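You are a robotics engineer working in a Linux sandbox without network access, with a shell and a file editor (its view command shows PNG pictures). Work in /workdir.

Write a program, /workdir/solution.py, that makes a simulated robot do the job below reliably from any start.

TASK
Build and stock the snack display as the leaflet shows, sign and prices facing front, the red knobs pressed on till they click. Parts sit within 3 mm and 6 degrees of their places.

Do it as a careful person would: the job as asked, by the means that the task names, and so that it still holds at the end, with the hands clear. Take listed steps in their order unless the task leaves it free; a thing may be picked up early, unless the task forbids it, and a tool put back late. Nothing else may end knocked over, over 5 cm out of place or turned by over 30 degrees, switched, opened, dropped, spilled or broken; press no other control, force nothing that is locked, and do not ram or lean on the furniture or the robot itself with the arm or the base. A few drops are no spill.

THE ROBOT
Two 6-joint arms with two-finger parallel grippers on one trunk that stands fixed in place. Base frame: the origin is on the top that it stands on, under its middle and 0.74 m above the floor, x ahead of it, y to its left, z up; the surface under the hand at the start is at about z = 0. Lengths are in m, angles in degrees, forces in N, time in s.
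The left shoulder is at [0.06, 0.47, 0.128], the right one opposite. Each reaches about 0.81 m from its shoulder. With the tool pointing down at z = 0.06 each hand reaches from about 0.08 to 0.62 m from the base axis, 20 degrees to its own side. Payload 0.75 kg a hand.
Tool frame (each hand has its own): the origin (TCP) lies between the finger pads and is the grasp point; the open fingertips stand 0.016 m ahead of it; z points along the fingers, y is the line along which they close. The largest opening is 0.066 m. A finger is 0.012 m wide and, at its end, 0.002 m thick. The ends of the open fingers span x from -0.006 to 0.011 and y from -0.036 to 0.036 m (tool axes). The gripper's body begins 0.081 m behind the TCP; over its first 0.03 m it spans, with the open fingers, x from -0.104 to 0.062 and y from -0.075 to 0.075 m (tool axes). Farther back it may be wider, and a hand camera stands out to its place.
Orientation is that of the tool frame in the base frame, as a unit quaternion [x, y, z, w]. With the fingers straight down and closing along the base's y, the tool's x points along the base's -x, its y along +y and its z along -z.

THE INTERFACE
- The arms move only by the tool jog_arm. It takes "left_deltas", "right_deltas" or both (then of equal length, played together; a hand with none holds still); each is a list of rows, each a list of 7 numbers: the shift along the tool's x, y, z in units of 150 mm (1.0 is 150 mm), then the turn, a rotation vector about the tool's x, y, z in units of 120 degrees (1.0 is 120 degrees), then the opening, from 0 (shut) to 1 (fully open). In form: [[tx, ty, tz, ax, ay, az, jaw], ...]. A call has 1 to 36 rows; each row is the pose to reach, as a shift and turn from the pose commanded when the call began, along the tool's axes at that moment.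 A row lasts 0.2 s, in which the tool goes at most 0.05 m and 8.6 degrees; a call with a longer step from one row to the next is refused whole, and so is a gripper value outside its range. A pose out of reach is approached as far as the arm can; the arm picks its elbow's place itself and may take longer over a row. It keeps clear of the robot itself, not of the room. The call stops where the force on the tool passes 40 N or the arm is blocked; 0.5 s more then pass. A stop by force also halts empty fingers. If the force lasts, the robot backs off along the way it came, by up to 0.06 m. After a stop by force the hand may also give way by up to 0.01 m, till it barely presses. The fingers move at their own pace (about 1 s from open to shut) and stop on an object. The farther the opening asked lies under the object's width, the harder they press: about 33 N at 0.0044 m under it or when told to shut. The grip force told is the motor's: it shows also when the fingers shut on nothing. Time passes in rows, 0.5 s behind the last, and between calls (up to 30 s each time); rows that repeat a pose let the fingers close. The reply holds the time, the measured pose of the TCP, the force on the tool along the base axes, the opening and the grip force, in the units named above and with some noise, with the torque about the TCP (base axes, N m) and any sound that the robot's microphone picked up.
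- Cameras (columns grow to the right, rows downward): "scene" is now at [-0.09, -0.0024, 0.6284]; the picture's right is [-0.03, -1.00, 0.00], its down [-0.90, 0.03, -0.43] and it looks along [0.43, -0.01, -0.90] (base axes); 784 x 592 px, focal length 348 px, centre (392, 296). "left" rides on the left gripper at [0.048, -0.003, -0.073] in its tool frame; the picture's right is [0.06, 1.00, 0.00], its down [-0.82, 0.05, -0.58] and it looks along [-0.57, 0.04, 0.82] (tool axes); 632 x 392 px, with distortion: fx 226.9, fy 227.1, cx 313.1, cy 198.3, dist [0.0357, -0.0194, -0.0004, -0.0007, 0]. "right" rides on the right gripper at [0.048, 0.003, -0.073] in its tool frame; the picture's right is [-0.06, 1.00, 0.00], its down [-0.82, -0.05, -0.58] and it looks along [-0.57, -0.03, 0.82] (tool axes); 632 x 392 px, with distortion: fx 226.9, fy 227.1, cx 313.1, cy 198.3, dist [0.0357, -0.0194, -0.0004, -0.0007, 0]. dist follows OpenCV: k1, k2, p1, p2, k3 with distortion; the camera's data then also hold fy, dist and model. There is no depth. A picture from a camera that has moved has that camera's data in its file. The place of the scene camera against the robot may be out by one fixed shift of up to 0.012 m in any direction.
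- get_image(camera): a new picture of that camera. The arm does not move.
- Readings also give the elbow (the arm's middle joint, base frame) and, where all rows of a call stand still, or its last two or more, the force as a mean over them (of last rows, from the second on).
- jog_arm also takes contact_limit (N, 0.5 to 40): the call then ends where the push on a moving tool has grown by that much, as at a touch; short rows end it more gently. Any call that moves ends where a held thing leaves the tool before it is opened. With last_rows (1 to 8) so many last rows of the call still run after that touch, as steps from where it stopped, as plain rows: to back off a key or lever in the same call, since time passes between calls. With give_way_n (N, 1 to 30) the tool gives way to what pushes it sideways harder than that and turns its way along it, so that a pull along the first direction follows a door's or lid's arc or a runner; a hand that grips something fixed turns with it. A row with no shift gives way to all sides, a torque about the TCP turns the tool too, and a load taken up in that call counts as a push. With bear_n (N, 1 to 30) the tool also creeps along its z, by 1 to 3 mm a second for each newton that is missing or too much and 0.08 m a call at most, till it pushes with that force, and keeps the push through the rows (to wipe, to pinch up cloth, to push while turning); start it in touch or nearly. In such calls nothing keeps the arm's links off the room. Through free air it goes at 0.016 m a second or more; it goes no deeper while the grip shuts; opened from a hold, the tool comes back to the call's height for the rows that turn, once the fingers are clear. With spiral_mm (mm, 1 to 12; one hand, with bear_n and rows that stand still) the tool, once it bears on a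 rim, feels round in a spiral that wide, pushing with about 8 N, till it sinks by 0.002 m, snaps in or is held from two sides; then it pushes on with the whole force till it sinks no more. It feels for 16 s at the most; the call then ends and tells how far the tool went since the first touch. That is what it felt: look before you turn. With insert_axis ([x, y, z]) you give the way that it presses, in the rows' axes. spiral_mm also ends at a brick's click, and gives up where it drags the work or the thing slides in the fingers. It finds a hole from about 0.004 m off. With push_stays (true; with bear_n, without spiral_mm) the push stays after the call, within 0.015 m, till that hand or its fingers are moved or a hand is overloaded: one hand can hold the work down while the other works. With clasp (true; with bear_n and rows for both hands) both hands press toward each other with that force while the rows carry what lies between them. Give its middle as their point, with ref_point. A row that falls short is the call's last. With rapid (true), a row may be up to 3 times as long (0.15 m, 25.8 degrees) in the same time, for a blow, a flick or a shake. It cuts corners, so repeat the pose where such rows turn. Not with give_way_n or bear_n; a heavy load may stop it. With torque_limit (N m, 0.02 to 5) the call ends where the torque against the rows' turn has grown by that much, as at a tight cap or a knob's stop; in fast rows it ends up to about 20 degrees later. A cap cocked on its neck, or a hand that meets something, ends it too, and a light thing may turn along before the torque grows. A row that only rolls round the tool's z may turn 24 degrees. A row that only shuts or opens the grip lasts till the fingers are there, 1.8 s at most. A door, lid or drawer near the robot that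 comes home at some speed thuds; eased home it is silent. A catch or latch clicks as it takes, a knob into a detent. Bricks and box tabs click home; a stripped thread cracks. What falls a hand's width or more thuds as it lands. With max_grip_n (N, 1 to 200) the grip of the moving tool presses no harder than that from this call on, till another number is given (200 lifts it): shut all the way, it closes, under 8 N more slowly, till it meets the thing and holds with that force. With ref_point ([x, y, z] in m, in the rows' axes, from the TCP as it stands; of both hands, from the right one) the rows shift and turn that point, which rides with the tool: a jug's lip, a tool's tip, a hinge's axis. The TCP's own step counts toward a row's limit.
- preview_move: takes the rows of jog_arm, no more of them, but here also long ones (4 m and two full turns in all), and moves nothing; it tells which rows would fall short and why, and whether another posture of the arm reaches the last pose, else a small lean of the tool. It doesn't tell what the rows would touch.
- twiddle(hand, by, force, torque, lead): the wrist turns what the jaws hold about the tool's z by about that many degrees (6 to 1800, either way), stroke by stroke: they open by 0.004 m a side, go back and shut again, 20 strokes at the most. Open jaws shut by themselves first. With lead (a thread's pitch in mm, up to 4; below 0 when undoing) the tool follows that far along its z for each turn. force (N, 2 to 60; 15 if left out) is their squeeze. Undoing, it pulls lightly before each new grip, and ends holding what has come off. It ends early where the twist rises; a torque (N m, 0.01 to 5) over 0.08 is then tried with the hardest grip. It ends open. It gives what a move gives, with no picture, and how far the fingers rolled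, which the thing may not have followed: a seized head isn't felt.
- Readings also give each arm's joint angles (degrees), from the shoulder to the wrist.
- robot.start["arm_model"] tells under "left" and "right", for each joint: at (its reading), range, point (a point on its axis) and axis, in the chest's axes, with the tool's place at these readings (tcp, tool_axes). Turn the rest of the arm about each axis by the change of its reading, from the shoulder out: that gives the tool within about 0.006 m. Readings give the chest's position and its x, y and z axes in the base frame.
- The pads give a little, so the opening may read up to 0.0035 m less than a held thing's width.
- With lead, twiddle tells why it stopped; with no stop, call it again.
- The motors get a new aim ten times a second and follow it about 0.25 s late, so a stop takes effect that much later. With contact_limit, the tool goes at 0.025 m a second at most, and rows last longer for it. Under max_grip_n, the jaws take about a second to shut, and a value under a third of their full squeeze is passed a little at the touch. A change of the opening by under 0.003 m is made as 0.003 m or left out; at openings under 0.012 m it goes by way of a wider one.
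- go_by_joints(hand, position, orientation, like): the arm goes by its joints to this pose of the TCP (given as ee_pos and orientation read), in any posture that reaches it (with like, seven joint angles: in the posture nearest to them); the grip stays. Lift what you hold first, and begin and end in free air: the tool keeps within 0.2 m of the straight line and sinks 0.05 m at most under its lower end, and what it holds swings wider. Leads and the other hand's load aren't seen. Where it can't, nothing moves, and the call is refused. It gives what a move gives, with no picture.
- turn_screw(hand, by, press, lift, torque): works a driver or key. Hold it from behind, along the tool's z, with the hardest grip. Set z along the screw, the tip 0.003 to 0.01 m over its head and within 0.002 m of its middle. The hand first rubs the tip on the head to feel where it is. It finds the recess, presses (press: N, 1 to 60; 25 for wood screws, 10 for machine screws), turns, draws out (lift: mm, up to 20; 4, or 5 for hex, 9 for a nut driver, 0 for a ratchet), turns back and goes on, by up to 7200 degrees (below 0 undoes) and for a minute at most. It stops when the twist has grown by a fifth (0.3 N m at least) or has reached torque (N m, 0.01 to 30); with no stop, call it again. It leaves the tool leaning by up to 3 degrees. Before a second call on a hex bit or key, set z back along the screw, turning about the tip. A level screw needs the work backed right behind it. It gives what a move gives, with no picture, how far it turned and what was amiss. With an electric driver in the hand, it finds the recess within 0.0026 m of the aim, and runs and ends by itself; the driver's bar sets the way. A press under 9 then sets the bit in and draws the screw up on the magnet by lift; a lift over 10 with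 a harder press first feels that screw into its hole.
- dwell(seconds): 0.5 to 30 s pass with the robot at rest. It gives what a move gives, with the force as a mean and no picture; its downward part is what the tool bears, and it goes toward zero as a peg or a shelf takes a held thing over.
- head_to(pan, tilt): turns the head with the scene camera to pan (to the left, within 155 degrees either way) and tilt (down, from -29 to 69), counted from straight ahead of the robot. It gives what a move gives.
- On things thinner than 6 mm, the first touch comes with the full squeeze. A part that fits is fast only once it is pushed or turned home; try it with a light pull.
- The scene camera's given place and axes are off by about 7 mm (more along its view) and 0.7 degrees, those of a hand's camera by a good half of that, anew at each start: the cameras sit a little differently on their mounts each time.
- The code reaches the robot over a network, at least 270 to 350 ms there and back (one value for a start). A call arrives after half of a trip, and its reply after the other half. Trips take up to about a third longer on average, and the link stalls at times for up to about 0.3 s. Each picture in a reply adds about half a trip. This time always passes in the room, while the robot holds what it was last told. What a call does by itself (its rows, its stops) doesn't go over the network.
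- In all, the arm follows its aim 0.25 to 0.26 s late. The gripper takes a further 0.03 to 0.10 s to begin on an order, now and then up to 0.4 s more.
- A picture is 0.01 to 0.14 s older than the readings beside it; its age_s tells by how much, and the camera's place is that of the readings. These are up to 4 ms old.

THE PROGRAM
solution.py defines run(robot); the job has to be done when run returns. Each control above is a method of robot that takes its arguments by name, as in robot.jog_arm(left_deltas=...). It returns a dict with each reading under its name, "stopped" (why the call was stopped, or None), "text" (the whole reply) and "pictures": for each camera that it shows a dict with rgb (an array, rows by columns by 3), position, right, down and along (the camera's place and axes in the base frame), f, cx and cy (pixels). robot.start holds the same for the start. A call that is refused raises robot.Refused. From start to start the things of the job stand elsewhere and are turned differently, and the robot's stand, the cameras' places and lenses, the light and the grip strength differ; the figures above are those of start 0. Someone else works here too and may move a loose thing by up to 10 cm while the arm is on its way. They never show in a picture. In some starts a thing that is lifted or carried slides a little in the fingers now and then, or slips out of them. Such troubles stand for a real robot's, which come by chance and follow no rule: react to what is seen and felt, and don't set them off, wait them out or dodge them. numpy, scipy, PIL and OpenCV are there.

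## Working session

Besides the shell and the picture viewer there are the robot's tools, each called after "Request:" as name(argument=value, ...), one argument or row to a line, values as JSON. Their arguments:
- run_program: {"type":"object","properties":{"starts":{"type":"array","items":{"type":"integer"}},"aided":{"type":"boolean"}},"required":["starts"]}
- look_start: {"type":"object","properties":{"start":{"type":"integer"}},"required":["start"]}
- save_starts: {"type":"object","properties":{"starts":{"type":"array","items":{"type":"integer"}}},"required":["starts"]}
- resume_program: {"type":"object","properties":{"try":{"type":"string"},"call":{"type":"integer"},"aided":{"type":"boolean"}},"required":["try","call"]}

Start 0 reads:
time: 0.0
left_ee_pos: [0.29, 0.009, 0.2151]
left_orientation: [0.001, 1.0, 0.006, -0.003]
left_contact_force: [-1.3, 1.3, 0.1]
left_ft_torque: [0.02, -0.04, 0.01]
left_width: 0.066
left_finger_force: 0.2
left_joint angles: [63.5, 37.7, 0.0, 35.6, 0.0, 107.5, 63.4]
left_elbow: [0.1631, 0.264, 0.3289]
right_ee_pos: [0.3751, -0.3485, 0.2536]
right_orientation: [-0.002, 1.0, 0.0, -0.004]
right_contact_force: [0.9, 0.1, 0.3]
right_ft_torque: [-0.01, 0.01, -0.01]
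right_width: 0.066
right_finger_force: 0.0
right_joint angles: [20.9, -3.7, 0.0, 89.5, 0.2, 94.7, 20.8]
right_elbow: [0.097, -0.456, 0.4311]
chest position: [-0.0, 0.0001, 0.128]
chest axes: [[1.0, 0.0004, 0.0], [-0.0004, 1.0, 0.0], [0.0, 0.0, 1.0]]
head pan, tilt: [-2.0, 64.4]
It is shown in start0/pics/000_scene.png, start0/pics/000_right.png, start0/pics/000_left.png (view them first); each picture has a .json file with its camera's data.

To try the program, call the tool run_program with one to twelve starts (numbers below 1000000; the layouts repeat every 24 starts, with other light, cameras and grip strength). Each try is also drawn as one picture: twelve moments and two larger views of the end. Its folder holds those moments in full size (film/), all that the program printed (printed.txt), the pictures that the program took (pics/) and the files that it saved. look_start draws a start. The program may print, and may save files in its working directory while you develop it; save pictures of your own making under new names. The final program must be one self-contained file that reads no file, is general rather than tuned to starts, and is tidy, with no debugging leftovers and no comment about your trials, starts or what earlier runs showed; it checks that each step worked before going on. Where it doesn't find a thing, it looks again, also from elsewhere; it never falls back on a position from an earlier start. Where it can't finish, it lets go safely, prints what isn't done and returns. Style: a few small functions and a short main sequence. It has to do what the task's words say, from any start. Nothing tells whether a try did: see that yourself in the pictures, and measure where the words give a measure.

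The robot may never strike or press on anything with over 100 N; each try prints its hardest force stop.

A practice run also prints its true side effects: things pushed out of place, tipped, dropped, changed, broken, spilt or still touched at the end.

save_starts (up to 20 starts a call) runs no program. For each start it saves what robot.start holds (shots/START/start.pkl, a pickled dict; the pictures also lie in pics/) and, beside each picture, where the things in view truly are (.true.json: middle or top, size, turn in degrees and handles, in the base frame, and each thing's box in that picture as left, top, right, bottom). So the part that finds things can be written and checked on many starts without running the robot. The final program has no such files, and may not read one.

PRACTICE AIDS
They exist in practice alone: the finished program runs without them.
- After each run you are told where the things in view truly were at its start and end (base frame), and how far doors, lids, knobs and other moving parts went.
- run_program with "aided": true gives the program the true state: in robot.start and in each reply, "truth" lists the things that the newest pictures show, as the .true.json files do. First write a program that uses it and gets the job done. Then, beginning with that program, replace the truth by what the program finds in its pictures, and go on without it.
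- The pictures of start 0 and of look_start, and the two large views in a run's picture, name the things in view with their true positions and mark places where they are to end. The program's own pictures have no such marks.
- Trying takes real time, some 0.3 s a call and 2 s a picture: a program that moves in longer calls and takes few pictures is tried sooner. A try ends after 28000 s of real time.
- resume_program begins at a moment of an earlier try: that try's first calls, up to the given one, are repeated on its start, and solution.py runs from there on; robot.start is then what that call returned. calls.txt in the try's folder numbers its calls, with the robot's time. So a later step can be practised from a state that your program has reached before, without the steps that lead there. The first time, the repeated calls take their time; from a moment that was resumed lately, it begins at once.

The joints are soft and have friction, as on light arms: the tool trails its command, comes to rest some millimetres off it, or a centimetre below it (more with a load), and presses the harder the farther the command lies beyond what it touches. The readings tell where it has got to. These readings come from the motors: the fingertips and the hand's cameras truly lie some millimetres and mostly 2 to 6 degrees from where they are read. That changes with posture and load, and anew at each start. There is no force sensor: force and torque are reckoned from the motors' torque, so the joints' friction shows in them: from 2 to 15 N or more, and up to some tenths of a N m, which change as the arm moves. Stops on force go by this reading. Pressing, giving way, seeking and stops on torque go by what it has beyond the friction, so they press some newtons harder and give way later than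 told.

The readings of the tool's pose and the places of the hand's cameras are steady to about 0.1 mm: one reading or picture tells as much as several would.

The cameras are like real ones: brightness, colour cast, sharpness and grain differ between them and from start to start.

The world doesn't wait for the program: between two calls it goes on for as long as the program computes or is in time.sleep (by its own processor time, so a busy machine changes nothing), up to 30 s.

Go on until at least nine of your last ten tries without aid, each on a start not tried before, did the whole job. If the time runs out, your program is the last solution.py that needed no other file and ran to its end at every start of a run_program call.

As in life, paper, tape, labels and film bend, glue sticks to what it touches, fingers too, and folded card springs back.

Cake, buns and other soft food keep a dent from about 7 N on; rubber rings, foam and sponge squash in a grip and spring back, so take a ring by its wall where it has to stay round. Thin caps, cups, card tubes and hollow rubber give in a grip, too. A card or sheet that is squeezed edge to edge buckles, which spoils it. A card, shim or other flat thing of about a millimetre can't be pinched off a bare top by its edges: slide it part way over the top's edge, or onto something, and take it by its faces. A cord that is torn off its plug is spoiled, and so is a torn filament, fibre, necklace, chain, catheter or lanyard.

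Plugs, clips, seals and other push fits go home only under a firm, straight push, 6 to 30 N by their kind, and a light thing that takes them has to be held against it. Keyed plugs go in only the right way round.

```bash
cd /workdir; ls -laR . | head -50; cat start0/pics/*.json; nproc; free -g; python3 -c "import cv2, scipy, numpy; print(cv2.__version__, scipy.__version__, numpy.__version__)"
```

```text
.:
total 16
drwxr-xr-x  4 agent agent 4096 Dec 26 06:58 .
drwxr-xr-x 22 root  root  4096 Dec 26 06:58 ..
drwxr-xr-x  2 agent agent 4096 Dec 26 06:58 pics
drwxr-xr-x  3 agent agent 4096 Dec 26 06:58 start0

./pics:
total 8
drwxr-xr-x 2 agent agent 4096 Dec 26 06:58 .
drwxr-xr-x 4 agent agent 4096 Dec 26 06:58 ..

./start0:
total 12
drwxr-xr-x 3 agent agent 4096 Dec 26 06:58 .
drwxr-xr-x 4 agent agent 4096 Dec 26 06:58 ..
drwxr-xr-x 2 agent agent 4096 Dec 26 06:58 pics

./start0/pics:
total 1424
drwxr-xr-x 2 agent agent   4096 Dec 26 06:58 .
drwxr-xr-x 3 agent agent   4096 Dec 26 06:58 ..
-rw-r--r-- 1 agent agent    275 Jan  1  1970 000_left.json
-rw-r--r-- 1 agent agent 375308 Jan  1  1970 000_left.png
-rw-r--r-- 1 agent agent    279 Jan  1  1970 000_right.json
-rw-r--r-- 1 agent agent 398894 Jan  1  1970 000_right.png
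-rw-r--r-- 1 agent agent    198 Jan  1  1970 000_scene.json
-rw-r--r-- 1 agent agent 657958 Jan  1  1970 000_scene.png
{"position": [0.2428, 0.005, 0.2876], "right": [-0.0586, 0.9982, 0.014], "down": [0.8205, 0.0401, 0.5702], "along": [0.5686, 0.0449, -0.8214], "f": 226.9, "cx": 313.1, "cy": 198.3, "fy": 227.1, "dist": [0.0357, -0.0194, -0.0004, -0.0007, 0], "model": "radial", "age_s": 0.03}{"position": [0.3274, -0.3465, 0.3282], "right": [0.0569, 0.9984, 0.0009], "down": [0.8218, -0.0474, 0.5679], "along": [0.567, -0.0316, -0.8231], "f": 226.9, "cx": 313.1, "cy": 198.3, "fy": 227.1, "dist": [0.0357, -0.0194, -0.0004, -0.0007, 0], "model": "radial", "age_s": 0.044}{"position": [-0.09, -0.0024, 0.6284], "right": [-0.0346, -0.9994, 0.0], "down": [-0.9013, 0.0312, -0.432], "along": [0.4317, -0.0149, -0.9019], "f": 348.1, "cx": 392.0, "cy": 296.0, "age_s": 0.028}2
               total        used        free      shared  buff/cache   available
Mem:               3           0           3           0           0           3
Swap:              0           0           0
4.12.0 1.16.1 2.3.5
```

View /workdir/start0/pics/000_scene.png

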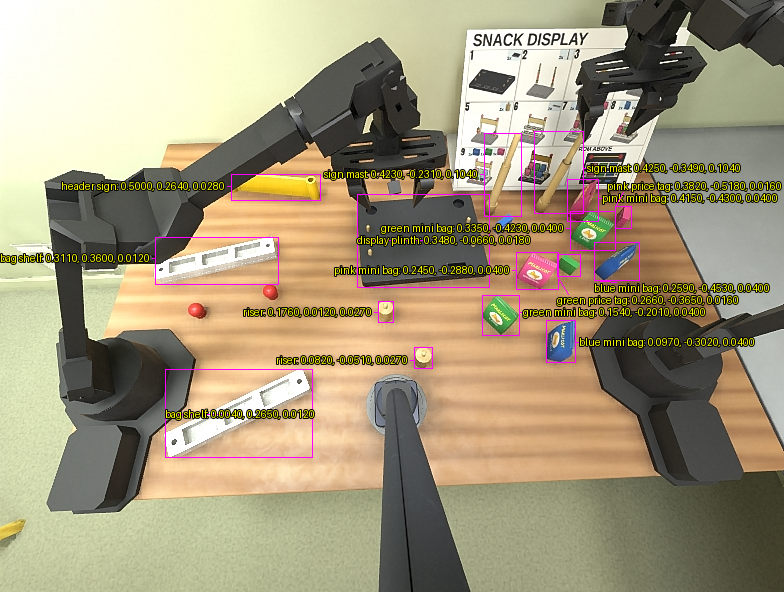

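View /workdir/start0/pics/000_right.png

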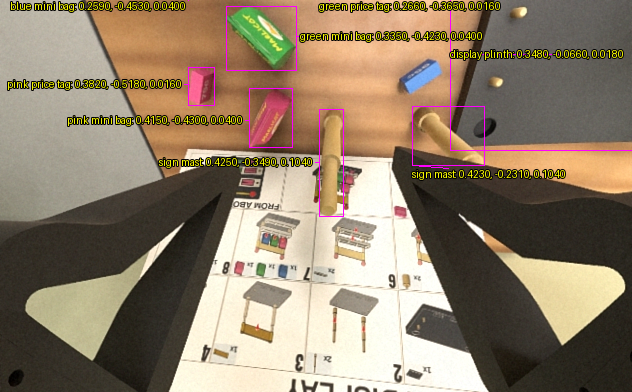

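View /workdir/start0/pics/000_left.png

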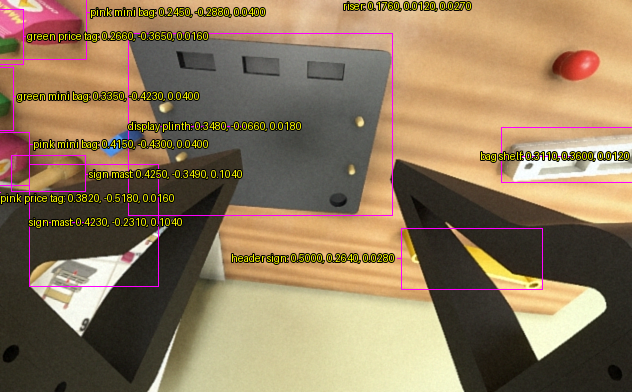

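Request:
save_starts(
  starts=[0,1,2,3,4,5,6,7,8,9,10,11],
)

```text
shots/0: start.pkl, pics/000_scene.true.json, pics/000_right.true.json, pics/000_left.true.json
shots/1: start.pkl, pics/000_scene.true.json, pics/000_right.true.json, pics/000_left.true.json
shots/2: start.pkl, pics/000_scene.true.json, pics/000_right.true.json, pics/000_left.true.json
shots/3: start.pkl, pics/000_scene.true.json, pics/000_right.true.json, pics/000_left.true.json
shots/4: start.pkl, pics/000_scene.true.json, pics/000_right.true.json, pics/000_left.true.json
shots/5: start.pkl, pics/000_scene.true.json, pics/000_right.true.json, pics/000_left.true.json
shots/6: start.pkl, pics/000_scene.true.json, pics/000_right.true.json, pics/000_left.true.json
shots/7: start.pkl, pics/000_scene.true.json, pics/000_right.true.json, pics/000_left.true.json
shots/8: start.pkl, pics/000_scene.true.json, pics/000_right.true.json, pics/000_left.true.json
shots/9: start.pkl, pics/000_scene.true.json, pics/000_right.true.json, pics/000_left.true.json
shots/10: start.pkl, pics/000_scene.true.json, pics/000_right.true.json, pics/000_left.true.json
shots/11: start.pkl, pics/000_scene.true.json, pics/000_right.true.json, pics/000_left.true.json
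```

Request:
look_start(
  start=1,
)

```text
time: 0.0
left_ee_pos: [0.3485, 0.0674, 0.216]
left_orientation: [0.0, 1.0, 0.005, -0.003]
left_contact_force: [-0.2, 0.1, 0.5]
left_ft_torque: [0.02, 0.01, 0.0]
left_width: 0.066
left_finger_force: 0.0
left_joint angles: [54.4, 30.4, 0.0, 48.2, 0.0, 102.0, 54.3]
left_elbow: [0.1781, 0.305, 0.3571]
right_ee_pos: [0.2936, -0.1987, 0.2794]
right_orientation: [-0.002, 1.0, -0.004, -0.003]
right_contact_force: [-0.1, 0.2, -0.7]
right_ft_torque: [-0.02, -0.01, 0.0]
right_width: 0.066
right_finger_force: 0.0
right_joint angles: [49.3, 0.9, 0.0, 79.1, 0.0, 100.5, 49.1]
right_elbow: [0.1019, -0.4211, 0.4272]
chest position: [0.0001, 0.0, 0.1281]
chest axes: [[1.0, 0.0004, 0.0], [-0.0004, 1.0, 0.0], [0.0, 0.0, 1.0]]
head pan, tilt: [-6.1, 59.1]
pictures: runs/002_start1/pics/000_scene.png, runs/002_start1/pics/000_right.png, runs/002_start1/pics/000_left.png
```

Request:
save_starts(
  starts=[12,13,14,15,16,17,18,19,20,21,22,23],
)

```text
shots/12: start.pkl, pics/000_scene.true.json, pics/000_right.true.json, pics/000_left.true.json
shots/13: start.pkl, pics/000_scene.true.json, pics/000_right.true.json, pics/000_left.true.json
shots/14: start.pkl, pics/000_scene.true.json, pics/000_right.true.json, pics/000_left.true.json
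shots/15: start.pkl, pics/000_scene.true.json, pics/000_right.true.json, pics/000_left.true.json
shots/16: start.pkl, pics/000_scene.true.json, pics/000_right.true.json, pics/000_left.true.json
shots/17: start.pkl, pics/000_scene.true.json, pics/000_right.true.json, pics/000_left.true.json
shots/18: start.pkl, pics/000_scene.true.json, pics/000_right.true.json, pics/000_left.true.json
shots/19: start.pkl, pics/000_scene.true.json, pics/000_right.true.json, pics/000_left.true.json
shots/20: start.pkl, pics/000_scene.true.json, pics/000_right.true.json, pics/000_left.true.json
shots/21: start.pkl, pics/000_scene.true.json, pics/000_right.true.json, pics/000_left.true.json
shots/22: start.pkl, pics/000_scene.true.json, pics/000_right.true.json, pics/000_left.true.json
shots/23: start.pkl, pics/000_scene.true.json, pics/000_right.true.json, pics/000_left.true.json
```

View /workdir/runs/002_start1/pics/000_scene.png

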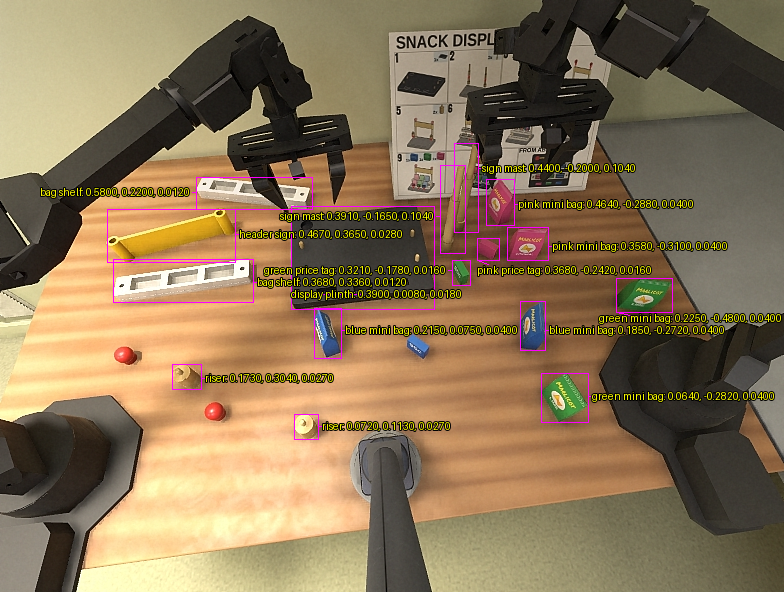

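```bash
cd /workdir; ls shots/0 shots/0/pics; cat shots/0/pics/000_scene.true.json; python3 -c "
import pickle
d=pickle.load(open('shots/0/start.pkl','rb'))
for k,v in d.items():
    if k=='pictures':
        for c,p in v.items(): print(c,{a:(b if a!='rgb' else b.shape) for a,b in p.items()})
    else: print(k, repr(v))
"
```

```text
shots/0:
pics
start.pkl

shots/0/pics:
000_left.json
000_left.png
000_left.true.json
000_right.json
000_right.png
000_right.true.json
000_scene.json
000_scene.png
000_scene.true.json
{"time_s": 0.0, "things": [{"name": "display plinth", "centre": [0.348, -0.066, 0.018], "size": [0.26, 0.204, 0.036], "yaw": -87.0, "tilt": 0, "foot_top_z": [0.0, 0.036], "box": [357, 194, 489, 287]}, {"name": "riser", "centre": [0.176, 0.012, 0.027], "size": [0.028, 0.028, 0.054], "yaw": -144.0, "tilt": 0, "foot_top_z": [0.0, 0.054], "box": [378, 301, 393, 322]}, {"name": "bag shelf", "centre": [0.004, 0.265, 0.012], "size": [0.24, 0.04, 0.024], "yaw": 115.0, "tilt": 0, "foot_top_z": [0.0, 0.024], "box": [165, 369, 312, 457]}, {"name": "pink mini bag", "centre": [0.245, -0.288, 0.04], "size": [0.052, 0.026, 0.08], "yaw": 56.0, "tilt": 0, "foot_top_z": [0.0, 0.08], "box": [516, 252, 558, 289]}, {"name": "green mini bag", "centre": [0.335, -0.423, 0.04], "size": [0.052, 0.026, 0.08], "yaw": -132.0, "tilt": 0, "foot_top_z": [0.0, 0.08], "box": [570, 211, 615, 250]}, {"name": "blue mini bag", "centre": [0.097, -0.302, 0.04], "size": [0.052, 0.026, 0.08], "yaw": 164.0, "tilt": 0, "foot_top_z": [0.0, 0.08], "box": [546, 320, 575, 362]}, {"name": "sign mast", "centre": [0.423, -0.231, 0.104], "size": [0.024, 0.024, 0.208], "yaw": -82.0, "tilt": 0, "foot_top_z": [0.0, 0.208], "box": [484, 133, 521, 216]}, {"name": "riser", "centre": [0.082, -0.051, 0.027], "size": [0.028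, 0.028, 0.054], "yaw": 103.0, "tilt": 0, "foot_top_z": [0.0, 0.054], "box": [414, 347, 432, 368]}, {"name": "bag shelf", "centre": [0.311, 0.36, 0.012], "size": [0.24, 0.04, 0.024], "yaw": -77.0, "tilt": 0, "foot_top_z": [0.0, 0.024], "box": [155, 237, 278, 284]}, {"name": "pink mini bag", "centre": [0.415, -0.43, 0.04], "size": [0.052, 0.026, 0.08], "yaw": -34.0, "tilt": 0, "foot_top_z": [0.0, 0.08], "box": [567, 179, 598, 221]}, {"name": "green mini bag", "centre": [0.154, -0.201, 0.04], "size": [0.052, 0.026, 0.08], "yaw": 37.0, "tilt": 0, "foot_top_z": [0.0, 0.08], "box": [482, 295, 519, 335]}, {"name": "blue mini bag", "centre": [0.259, -0.453, 0.04], "size": [0.052, 0.026, 0.08], "yaw": 123.0, "tilt": 0, "foot_top_z": [0.0, 0.08], "box": [594, 242, 639, 280]}, {"name": "sign mast", "centre": [0.425, -0.349, 0.104], "size": [0.024, 0.024, 0.208], "yaw": -67.0, "tilt": 0, "foot_top_z": [0.0, 0.208], "box": [534, 131, 583, 213]}, {"name": "header sign", "centre": [0.5, 0.264, 0.028], "size": [0.218, 0.022, 0.055], "yaw": 81.0, "tilt": 0, "foot_top_z": [0.0, 0.055], "box": [231, 174, 320, 200]}, {"name": "pink price tag", "centre": [0.382, -0.518, 0.016], "size": [0.036, 0.014, 0.032], "yaw": 153.0, "tilt": 0, "foot_top_z": [0.0, 0.032], "box": [615, 206, 631, 228]}, {"name": "green price tag", "centre": [0.266, -0.365, 0.016], "size": [0.036, 0.014, 0.032], "yaw": 44.0, "tilt": 0, "foot_top_z": [0.0, 0.032], "box": [557, 254, 580, 276]}]}stopped None
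text 'time: 0.0\nleft_ee_pos: [0.29, 0.009, 0.2151]\nleft_orientation: [0.001, 1.0, 0.006, -0.003]\nleft_contact_force: [-1.3, 1.3, 0.1]\nleft_ft_torque: [0.02, -0.04, 0.01]\nleft_width: 0.066\nleft_finger_force: 0.2\nleft_joint angles: [63.5, 37.7, 0.0, 35.6, 0.0, 107.5, 63.4]\nleft_elbow: [0.1631, 0.264, 0.3289]\nright_ee_pos: [0.3751, -0.3485, 0.2536]\nright_orientation: [-0.002, 1.0, 0.0, -0.004]\nright_contact_force: [0.9, 0.1, 0.3]\nright_ft_torque: [-0.01, 0.01, -0.01]\nright_width: 0.066\nright_finger_force: 0.0\nright_joint angles: [20.9, -3.7, 0.0, 89.5, 0.2, 94.7, 20.8]\nright_elbow: [0.097, -0.456, 0.4311]\nchest position: [-0.0, 0.0001, 0.128]\nchest axes: [[1.0, 0.0004, 0.0], [-0.0004, 1.0, 0.0], [0.0, 0.0, 1.0]]\nhead pan, tilt: [-2.0, 64.4]'
time 0.0
left_ee_pos [0.29, 0.009, 0.2151]
left_orientation [0.001, 1.0, 0.006, -0.003]
left_contact_force [-1.3, 1.3, 0.1]
left_ft_torque [0.02, -0.04, 0.01]
left_width 0.066
left_finger_force 0.2
left_joint angles [63.5, 37.7, 0.0, 35.6, 0.0, 107.5, 63.4]
left_elbow [0.1631, 0.264, 0.3289]
right_ee_pos [0.3751, -0.3485, 0.2536]
right_orientation [-0.002, 1.0, 0.0, -0.004]
right_contact_force [0.9, 0.1, 0.3]
right_ft_torque [-0.01, 0.01, -0.01]
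right_width 0.066
right_finger_force 0.0
right_joint angles [20.9, -3.7, 0.0, 89.5, 0.2, 94.7, 20.8]
right_elbow [0.097, -0.456, 0.4311]
chest position [-0.0, 0.0001, 0.128]
chest axes [[1.0, 0.0004, 0.0], [-0.0004, 1.0, 0.0], [0.0, 0.0, 1.0]]
head pan, tilt [-2.0, 64.4]
scene {'position': array([-0.09  , -0.0024,  0.6284]), 'right': array([-0.0346, -0.9994,  0.    ]), 'down': array([-0.9013,  0.0312, -0.432 ]), 'along': array([ 0.4317, -0.0149, -0.9019]), 'f': 348.1, 'cx': 392.0, 'cy': 296.0, 'age_s': 0.028, 'rgb': (592, 784, 3)}
right {'position': array([ 0.3274, -0.3465,  0.3282]), 'right': array([5.690e-02, 9.984e-01, 9.000e-04]), 'down': array([ 0.8218, -0.0474,  0.5679]), 'along': array([ 0.567 , -0.0316, -0.8231]), 'f': 226.9, 'cx': 313.1, 'cy': 198.3, 'fy': 227.1, 'dist': array([ 0.0357, -0.0194, -0.0004, -0.0007,  0.    ]), 'model': 'radial', 'age_s': 0.044, 'rgb': (392, 632, 3)}
left {'position': array([0.2428, 0.005 , 0.2876]), 'right': array([-0.0586,  0.9982,  0.014 ]), 'down': array([0.8205, 0.0401, 0.5702]), 'along': array([ 0.5686,  0.0449, -0.8214]), 'f': 226.9, 'cx': 313.1, 'cy': 198.3, 'fy': 227.1, 'dist': array([ 0.0357, -0.0194, -0.0004, -0.0007,  0.    ]), 'model': 'radial', 'age_s': 0.03, 'rgb': (392, 632, 3)}
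arm_model {'left': {'at': [63.49, 37.72, 0.0, 35.61, 0.03, 107.5, 63.37], 'range': [[-175.0, 175.0], [-104.0, 70.0], [0.0, 0.0], [2.0, 178.0], [-175.0, 175.0], [-105.0, 126.0], [-175.0, 175.0]], 'point': [[0.06, 0.47, -0.048], [0.06, 0.47, 0.0], [0.06, 0.47, 0.0], [0.163, 0.2636, 0.2009], [0.2485, 0.0922, 0.2583], [0.2912, 0.0064, 0.287], [0.2905, 0.0078, 0.1822]], 'axis': [[0.0, 0.0, -1.0], [0.8948, 0.4464, 0.0], [0.0, 0.0, 0.0], [0.8948, 0.4464, 0.0], [-0.4276, 0.8572, -0.2868], [0.8949, 0.4462, -0.0005], [0.007, -0.0128, 0.9999]], 'slides': [False, False, False, False, False, False, False], 'tcp': [0.2899, 0.009, 0.0872], 'tool_axes': [[-1.0, 0.0013, 0.0062], [0.0014, 0.9999, 0.0128], [-0.0062, 0.0128, -0.9999]]}, 'right': {'at': [20.95, -3.72, 0.0, 89.51, 0.22, 94.69, 20.75], 'range': [[-175.0, 175.0], [-104.0, 70.0], [0.0, 0.0], [2.0, 178.0], [-175.0, 175.0], [-105.0, 126.0], [-175.0, 175.0]], 'point': [[0.06, -0.47, -0.048], [0.06, -0.47, 0.0], [0.06, -0.47, 0.0], [0.0973, -0.4557, 0.3033], [0.2836, -0.3844, 0.318], [0.3767, -0.3488, 0.3253], [0.3758, -0.3487, 0.2206]], 'axis': [[0.0, 0.0, 1.0], [-0.3575, 0.9339, 0.0], [0.0, 0.0, 0.0], [-0.3575, 0.9339, 0.0], [0.9314, 0.3565, 0.0735], [-0.3577, 0.9338, 0.0039], [-0.0092, 0.0006, -1.0]], 'slides': [False, False, False, False, False, False, False], 'tcp': [0.375, -0.3486, 0.1256], 'tool_axes': [[-1.0, -0.0029, 0.0084], [-0.0029, 1.0, 0.0006], [-0.0084, 0.0006, -1.0]]}}
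```

```bash
cd /workdir; mkdir -p v; python3 -c "
import pickle, numpy as np, cv2, json
for g in range(4):
    ims=[]
    for s in range(g*6,g*6+6):
        d=pickle.load(open(f'shots/{s}/start.pkl','rb'))
        im=d['pictures']['scene']['rgb'][:540,:,::-1].copy()
        cv2.putText(im,str(s),(10,30),0,1,(0,0,255),2)
        ims.append(im)
    cv2.imwrite(f'v/lay{g}.jpg',np.vstack([np.hstack(ims[i:i+2]) for i in (0,2,4)]))
for s in range(24):
    T={}
    out=[]
    for c in ['scene']:
        for t in json.load(open(f'shots/{s}/pics/000_{c}.true.json'))['things']:
            out.append(t)
    p=[t for t in out if 'plinth' in t['name']]
    d=pickle.load(open(f'shots/{s}/start.pkl','rb'))
    print(s,len(out),[(t['centre'],t['yaw'],t['size']) for t in p], d['head pan, tilt'], d['pictures']['scene']['position'], d['pictures']['scene']['f'], d['pictures']['left']['f'])
"
cat shots/*/pics/*.true.json | grep -o '"name": "[^"]*", "centre": [^]]*], "size": [^]]*]' | sed 's/"centre": [^]]*],//' | sort | uniq -c
```

```text
0 16 [([0.348, -0.066, 0.018], -87.0, [0.26, 0.204, 0.036])] [-2.0, 64.4] [-0.09   -0.0024  0.6284] 348.1 226.9
1 16 [([0.39, 0.008, 0.018], -89.0, [0.26, 0.204, 0.036])] [-6.1, 59.1] [-0.0824 -0.0083  0.6353] 394.2 226.9
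2 16 [([0.269, -0.06, 0.018], -4.0, [0.26, 0.204, 0.036])] [-7.7, 49.4] [-0.0702 -0.0121  0.6495] 363.8 226.9
3 16 [([0.387, 0.062, 0.018], -100.0, [0.26, 0.204, 0.036])] [-2.6, 56.0] [-0.0777 -0.0038  0.6398] 341.5 226.9
4 16 [([0.321, 0.014, 0.018], 91.0, [0.26, 0.204, 0.036])] [-6.9, 59.8] [-0.0836 -0.0093  0.6344] 353.1 226.9
5 16 [([0.277, 0.057, 0.018], -80.0, [0.26, 0.204, 0.036])] [-0.6, 67.8] [-0.0952 -0.0007  0.6245] 315.7 226.9
6 16 [([0.335, 0.017, 0.018], -88.0, [0.26, 0.204, 0.036])] [0.3, 59.4] [-8.240e-02  4.000e-04  6.349e-01] 367.4 226.9
7 16 [([0.415, 0.09, 0.018], -178.0, [0.26, 0.204, 0.036])] [-0.8, 58.5] [-0.0811 -0.0012  0.6361] 307.5 226.9
8 16 [([0.292, 0.036, 0.018], 13.0, [0.26, 0.204, 0.036])] [-3.8, 60.0] [-0.0835 -0.0051  0.6341] 368.7 226.9
9 16 [([0.359, 0.072, 0.018], -91.0, [0.26, 0.204, 0.036])] [3.6, 58.4] [-0.0811  0.005   0.6363] 377.9 226.9
10 16 [([0.362, -0.012, 0.018], -93.0, [0.26, 0.204, 0.036])] [-2.6, 60.2] [-0.0837 -0.0035  0.6338] 350.8 226.9
11 16 [([0.426, 0.1, 0.018], -179.0, [0.26, 0.204, 0.036])] [7.3, 52.8] [-0.0742  0.011   0.6444] 312.8 226.9
12 16 [([0.282, -0.047, 0.018], -19.0, [0.26, 0.204, 0.036])] [-7.8, 52.4] [-0.0737 -0.0118  0.6449] 387.0 226.9
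13 16 [([0.347, 0.038, 0.018], 171.0, [0.26, 0.204, 0.036])] [6.4, 62.2] [-0.0869  0.0082  0.6313] 302.9 226.9
14 16 [([0.383, -0.002, 0.018], -96.0, [0.26, 0.204, 0.036])] [6.8, 56.0] [-0.0783  0.0097  0.6395] 358.3 226.9
15 16 [([0.436, -0.007, 0.018], 0.0, [0.26, 0.204, 0.036])] [-8.9, 56.6] [-0.0794 -0.0126  0.6388] 313.9 226.9
16 16 [([0.4, -0.055, 0.018], -89.0, [0.26, 0.204, 0.036])] [-4.5, 57.5] [-0.08   -0.0064  0.6375] 337.1 226.9
17 16 [([0.396, 0.077, 0.018], -85.0, [0.26, 0.204, 0.036])] [6.1, 56.6] [-0.0789  0.0086  0.6388] 397.5 226.9
18 16 [([0.38, 0.043, 0.018], -90.0, [0.26, 0.204, 0.036])] [9.6, 59.0] [-0.0829  0.013   0.6355] 394.8 226.9
19 16 [([0.398, 0.062, 0.018], -90.0, [0.26, 0.204, 0.036])] [0.0, 55.4] [-7.690e-02 -1.000e-04  6.405e-01] 379.3 226.9
20 16 [([0.321, 0.063, 0.018], 86.0, [0.26, 0.204, 0.036])] [5.3, 58.1] [-0.081   0.0072  0.6367] 310.4 226.9
21 16 [([0.391, 0.082, 0.018], -92.0, [0.26, 0.204, 0.036])] [3.2, 49.2] [-0.0692  0.005   0.65  ] 326.3 226.9
22 16 [([0.377, 0.014, 0.018], 179.0, [0.26, 0.204, 0.036])] [-1.8, 59.0] [-0.082  -0.0025  0.6354] 314.5 226.9
23 16 [([0.382, 0.058, 0.018], -90.0, [0.26, 0.204, 0.036])] [2.4, 50.0] [-0.0701  0.0037  0.6487] 315.4 226.9
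    144 "name": "bag shelf",  "size": [0.24, 0.04, 0.024]
    144 "name": "blue mini bag",  "size": [0.052, 0.026, 0.08]
     72 "name": "display plinth",  "size": [0.26, 0.204, 0.036]
    144 "name": "green mini bag",  "size": [0.052, 0.026, 0.08]
     72 "name": "green price tag",  "size": [0.036, 0.014, 0.032]
     72 "name": "header sign",  "size": [0.218, 0.022, 0.055]
    144 "name": "pink mini bag",  "size": [0.052, 0.026, 0.08]
     72 "name": "pink price tag",  "size": [0.036, 0.014, 0.032]
    144 "name": "riser",  "size": [0.028, 0.028, 0.054]
    144 "name": "sign mast",  "size": [0.024, 0.024, 0.208]
```

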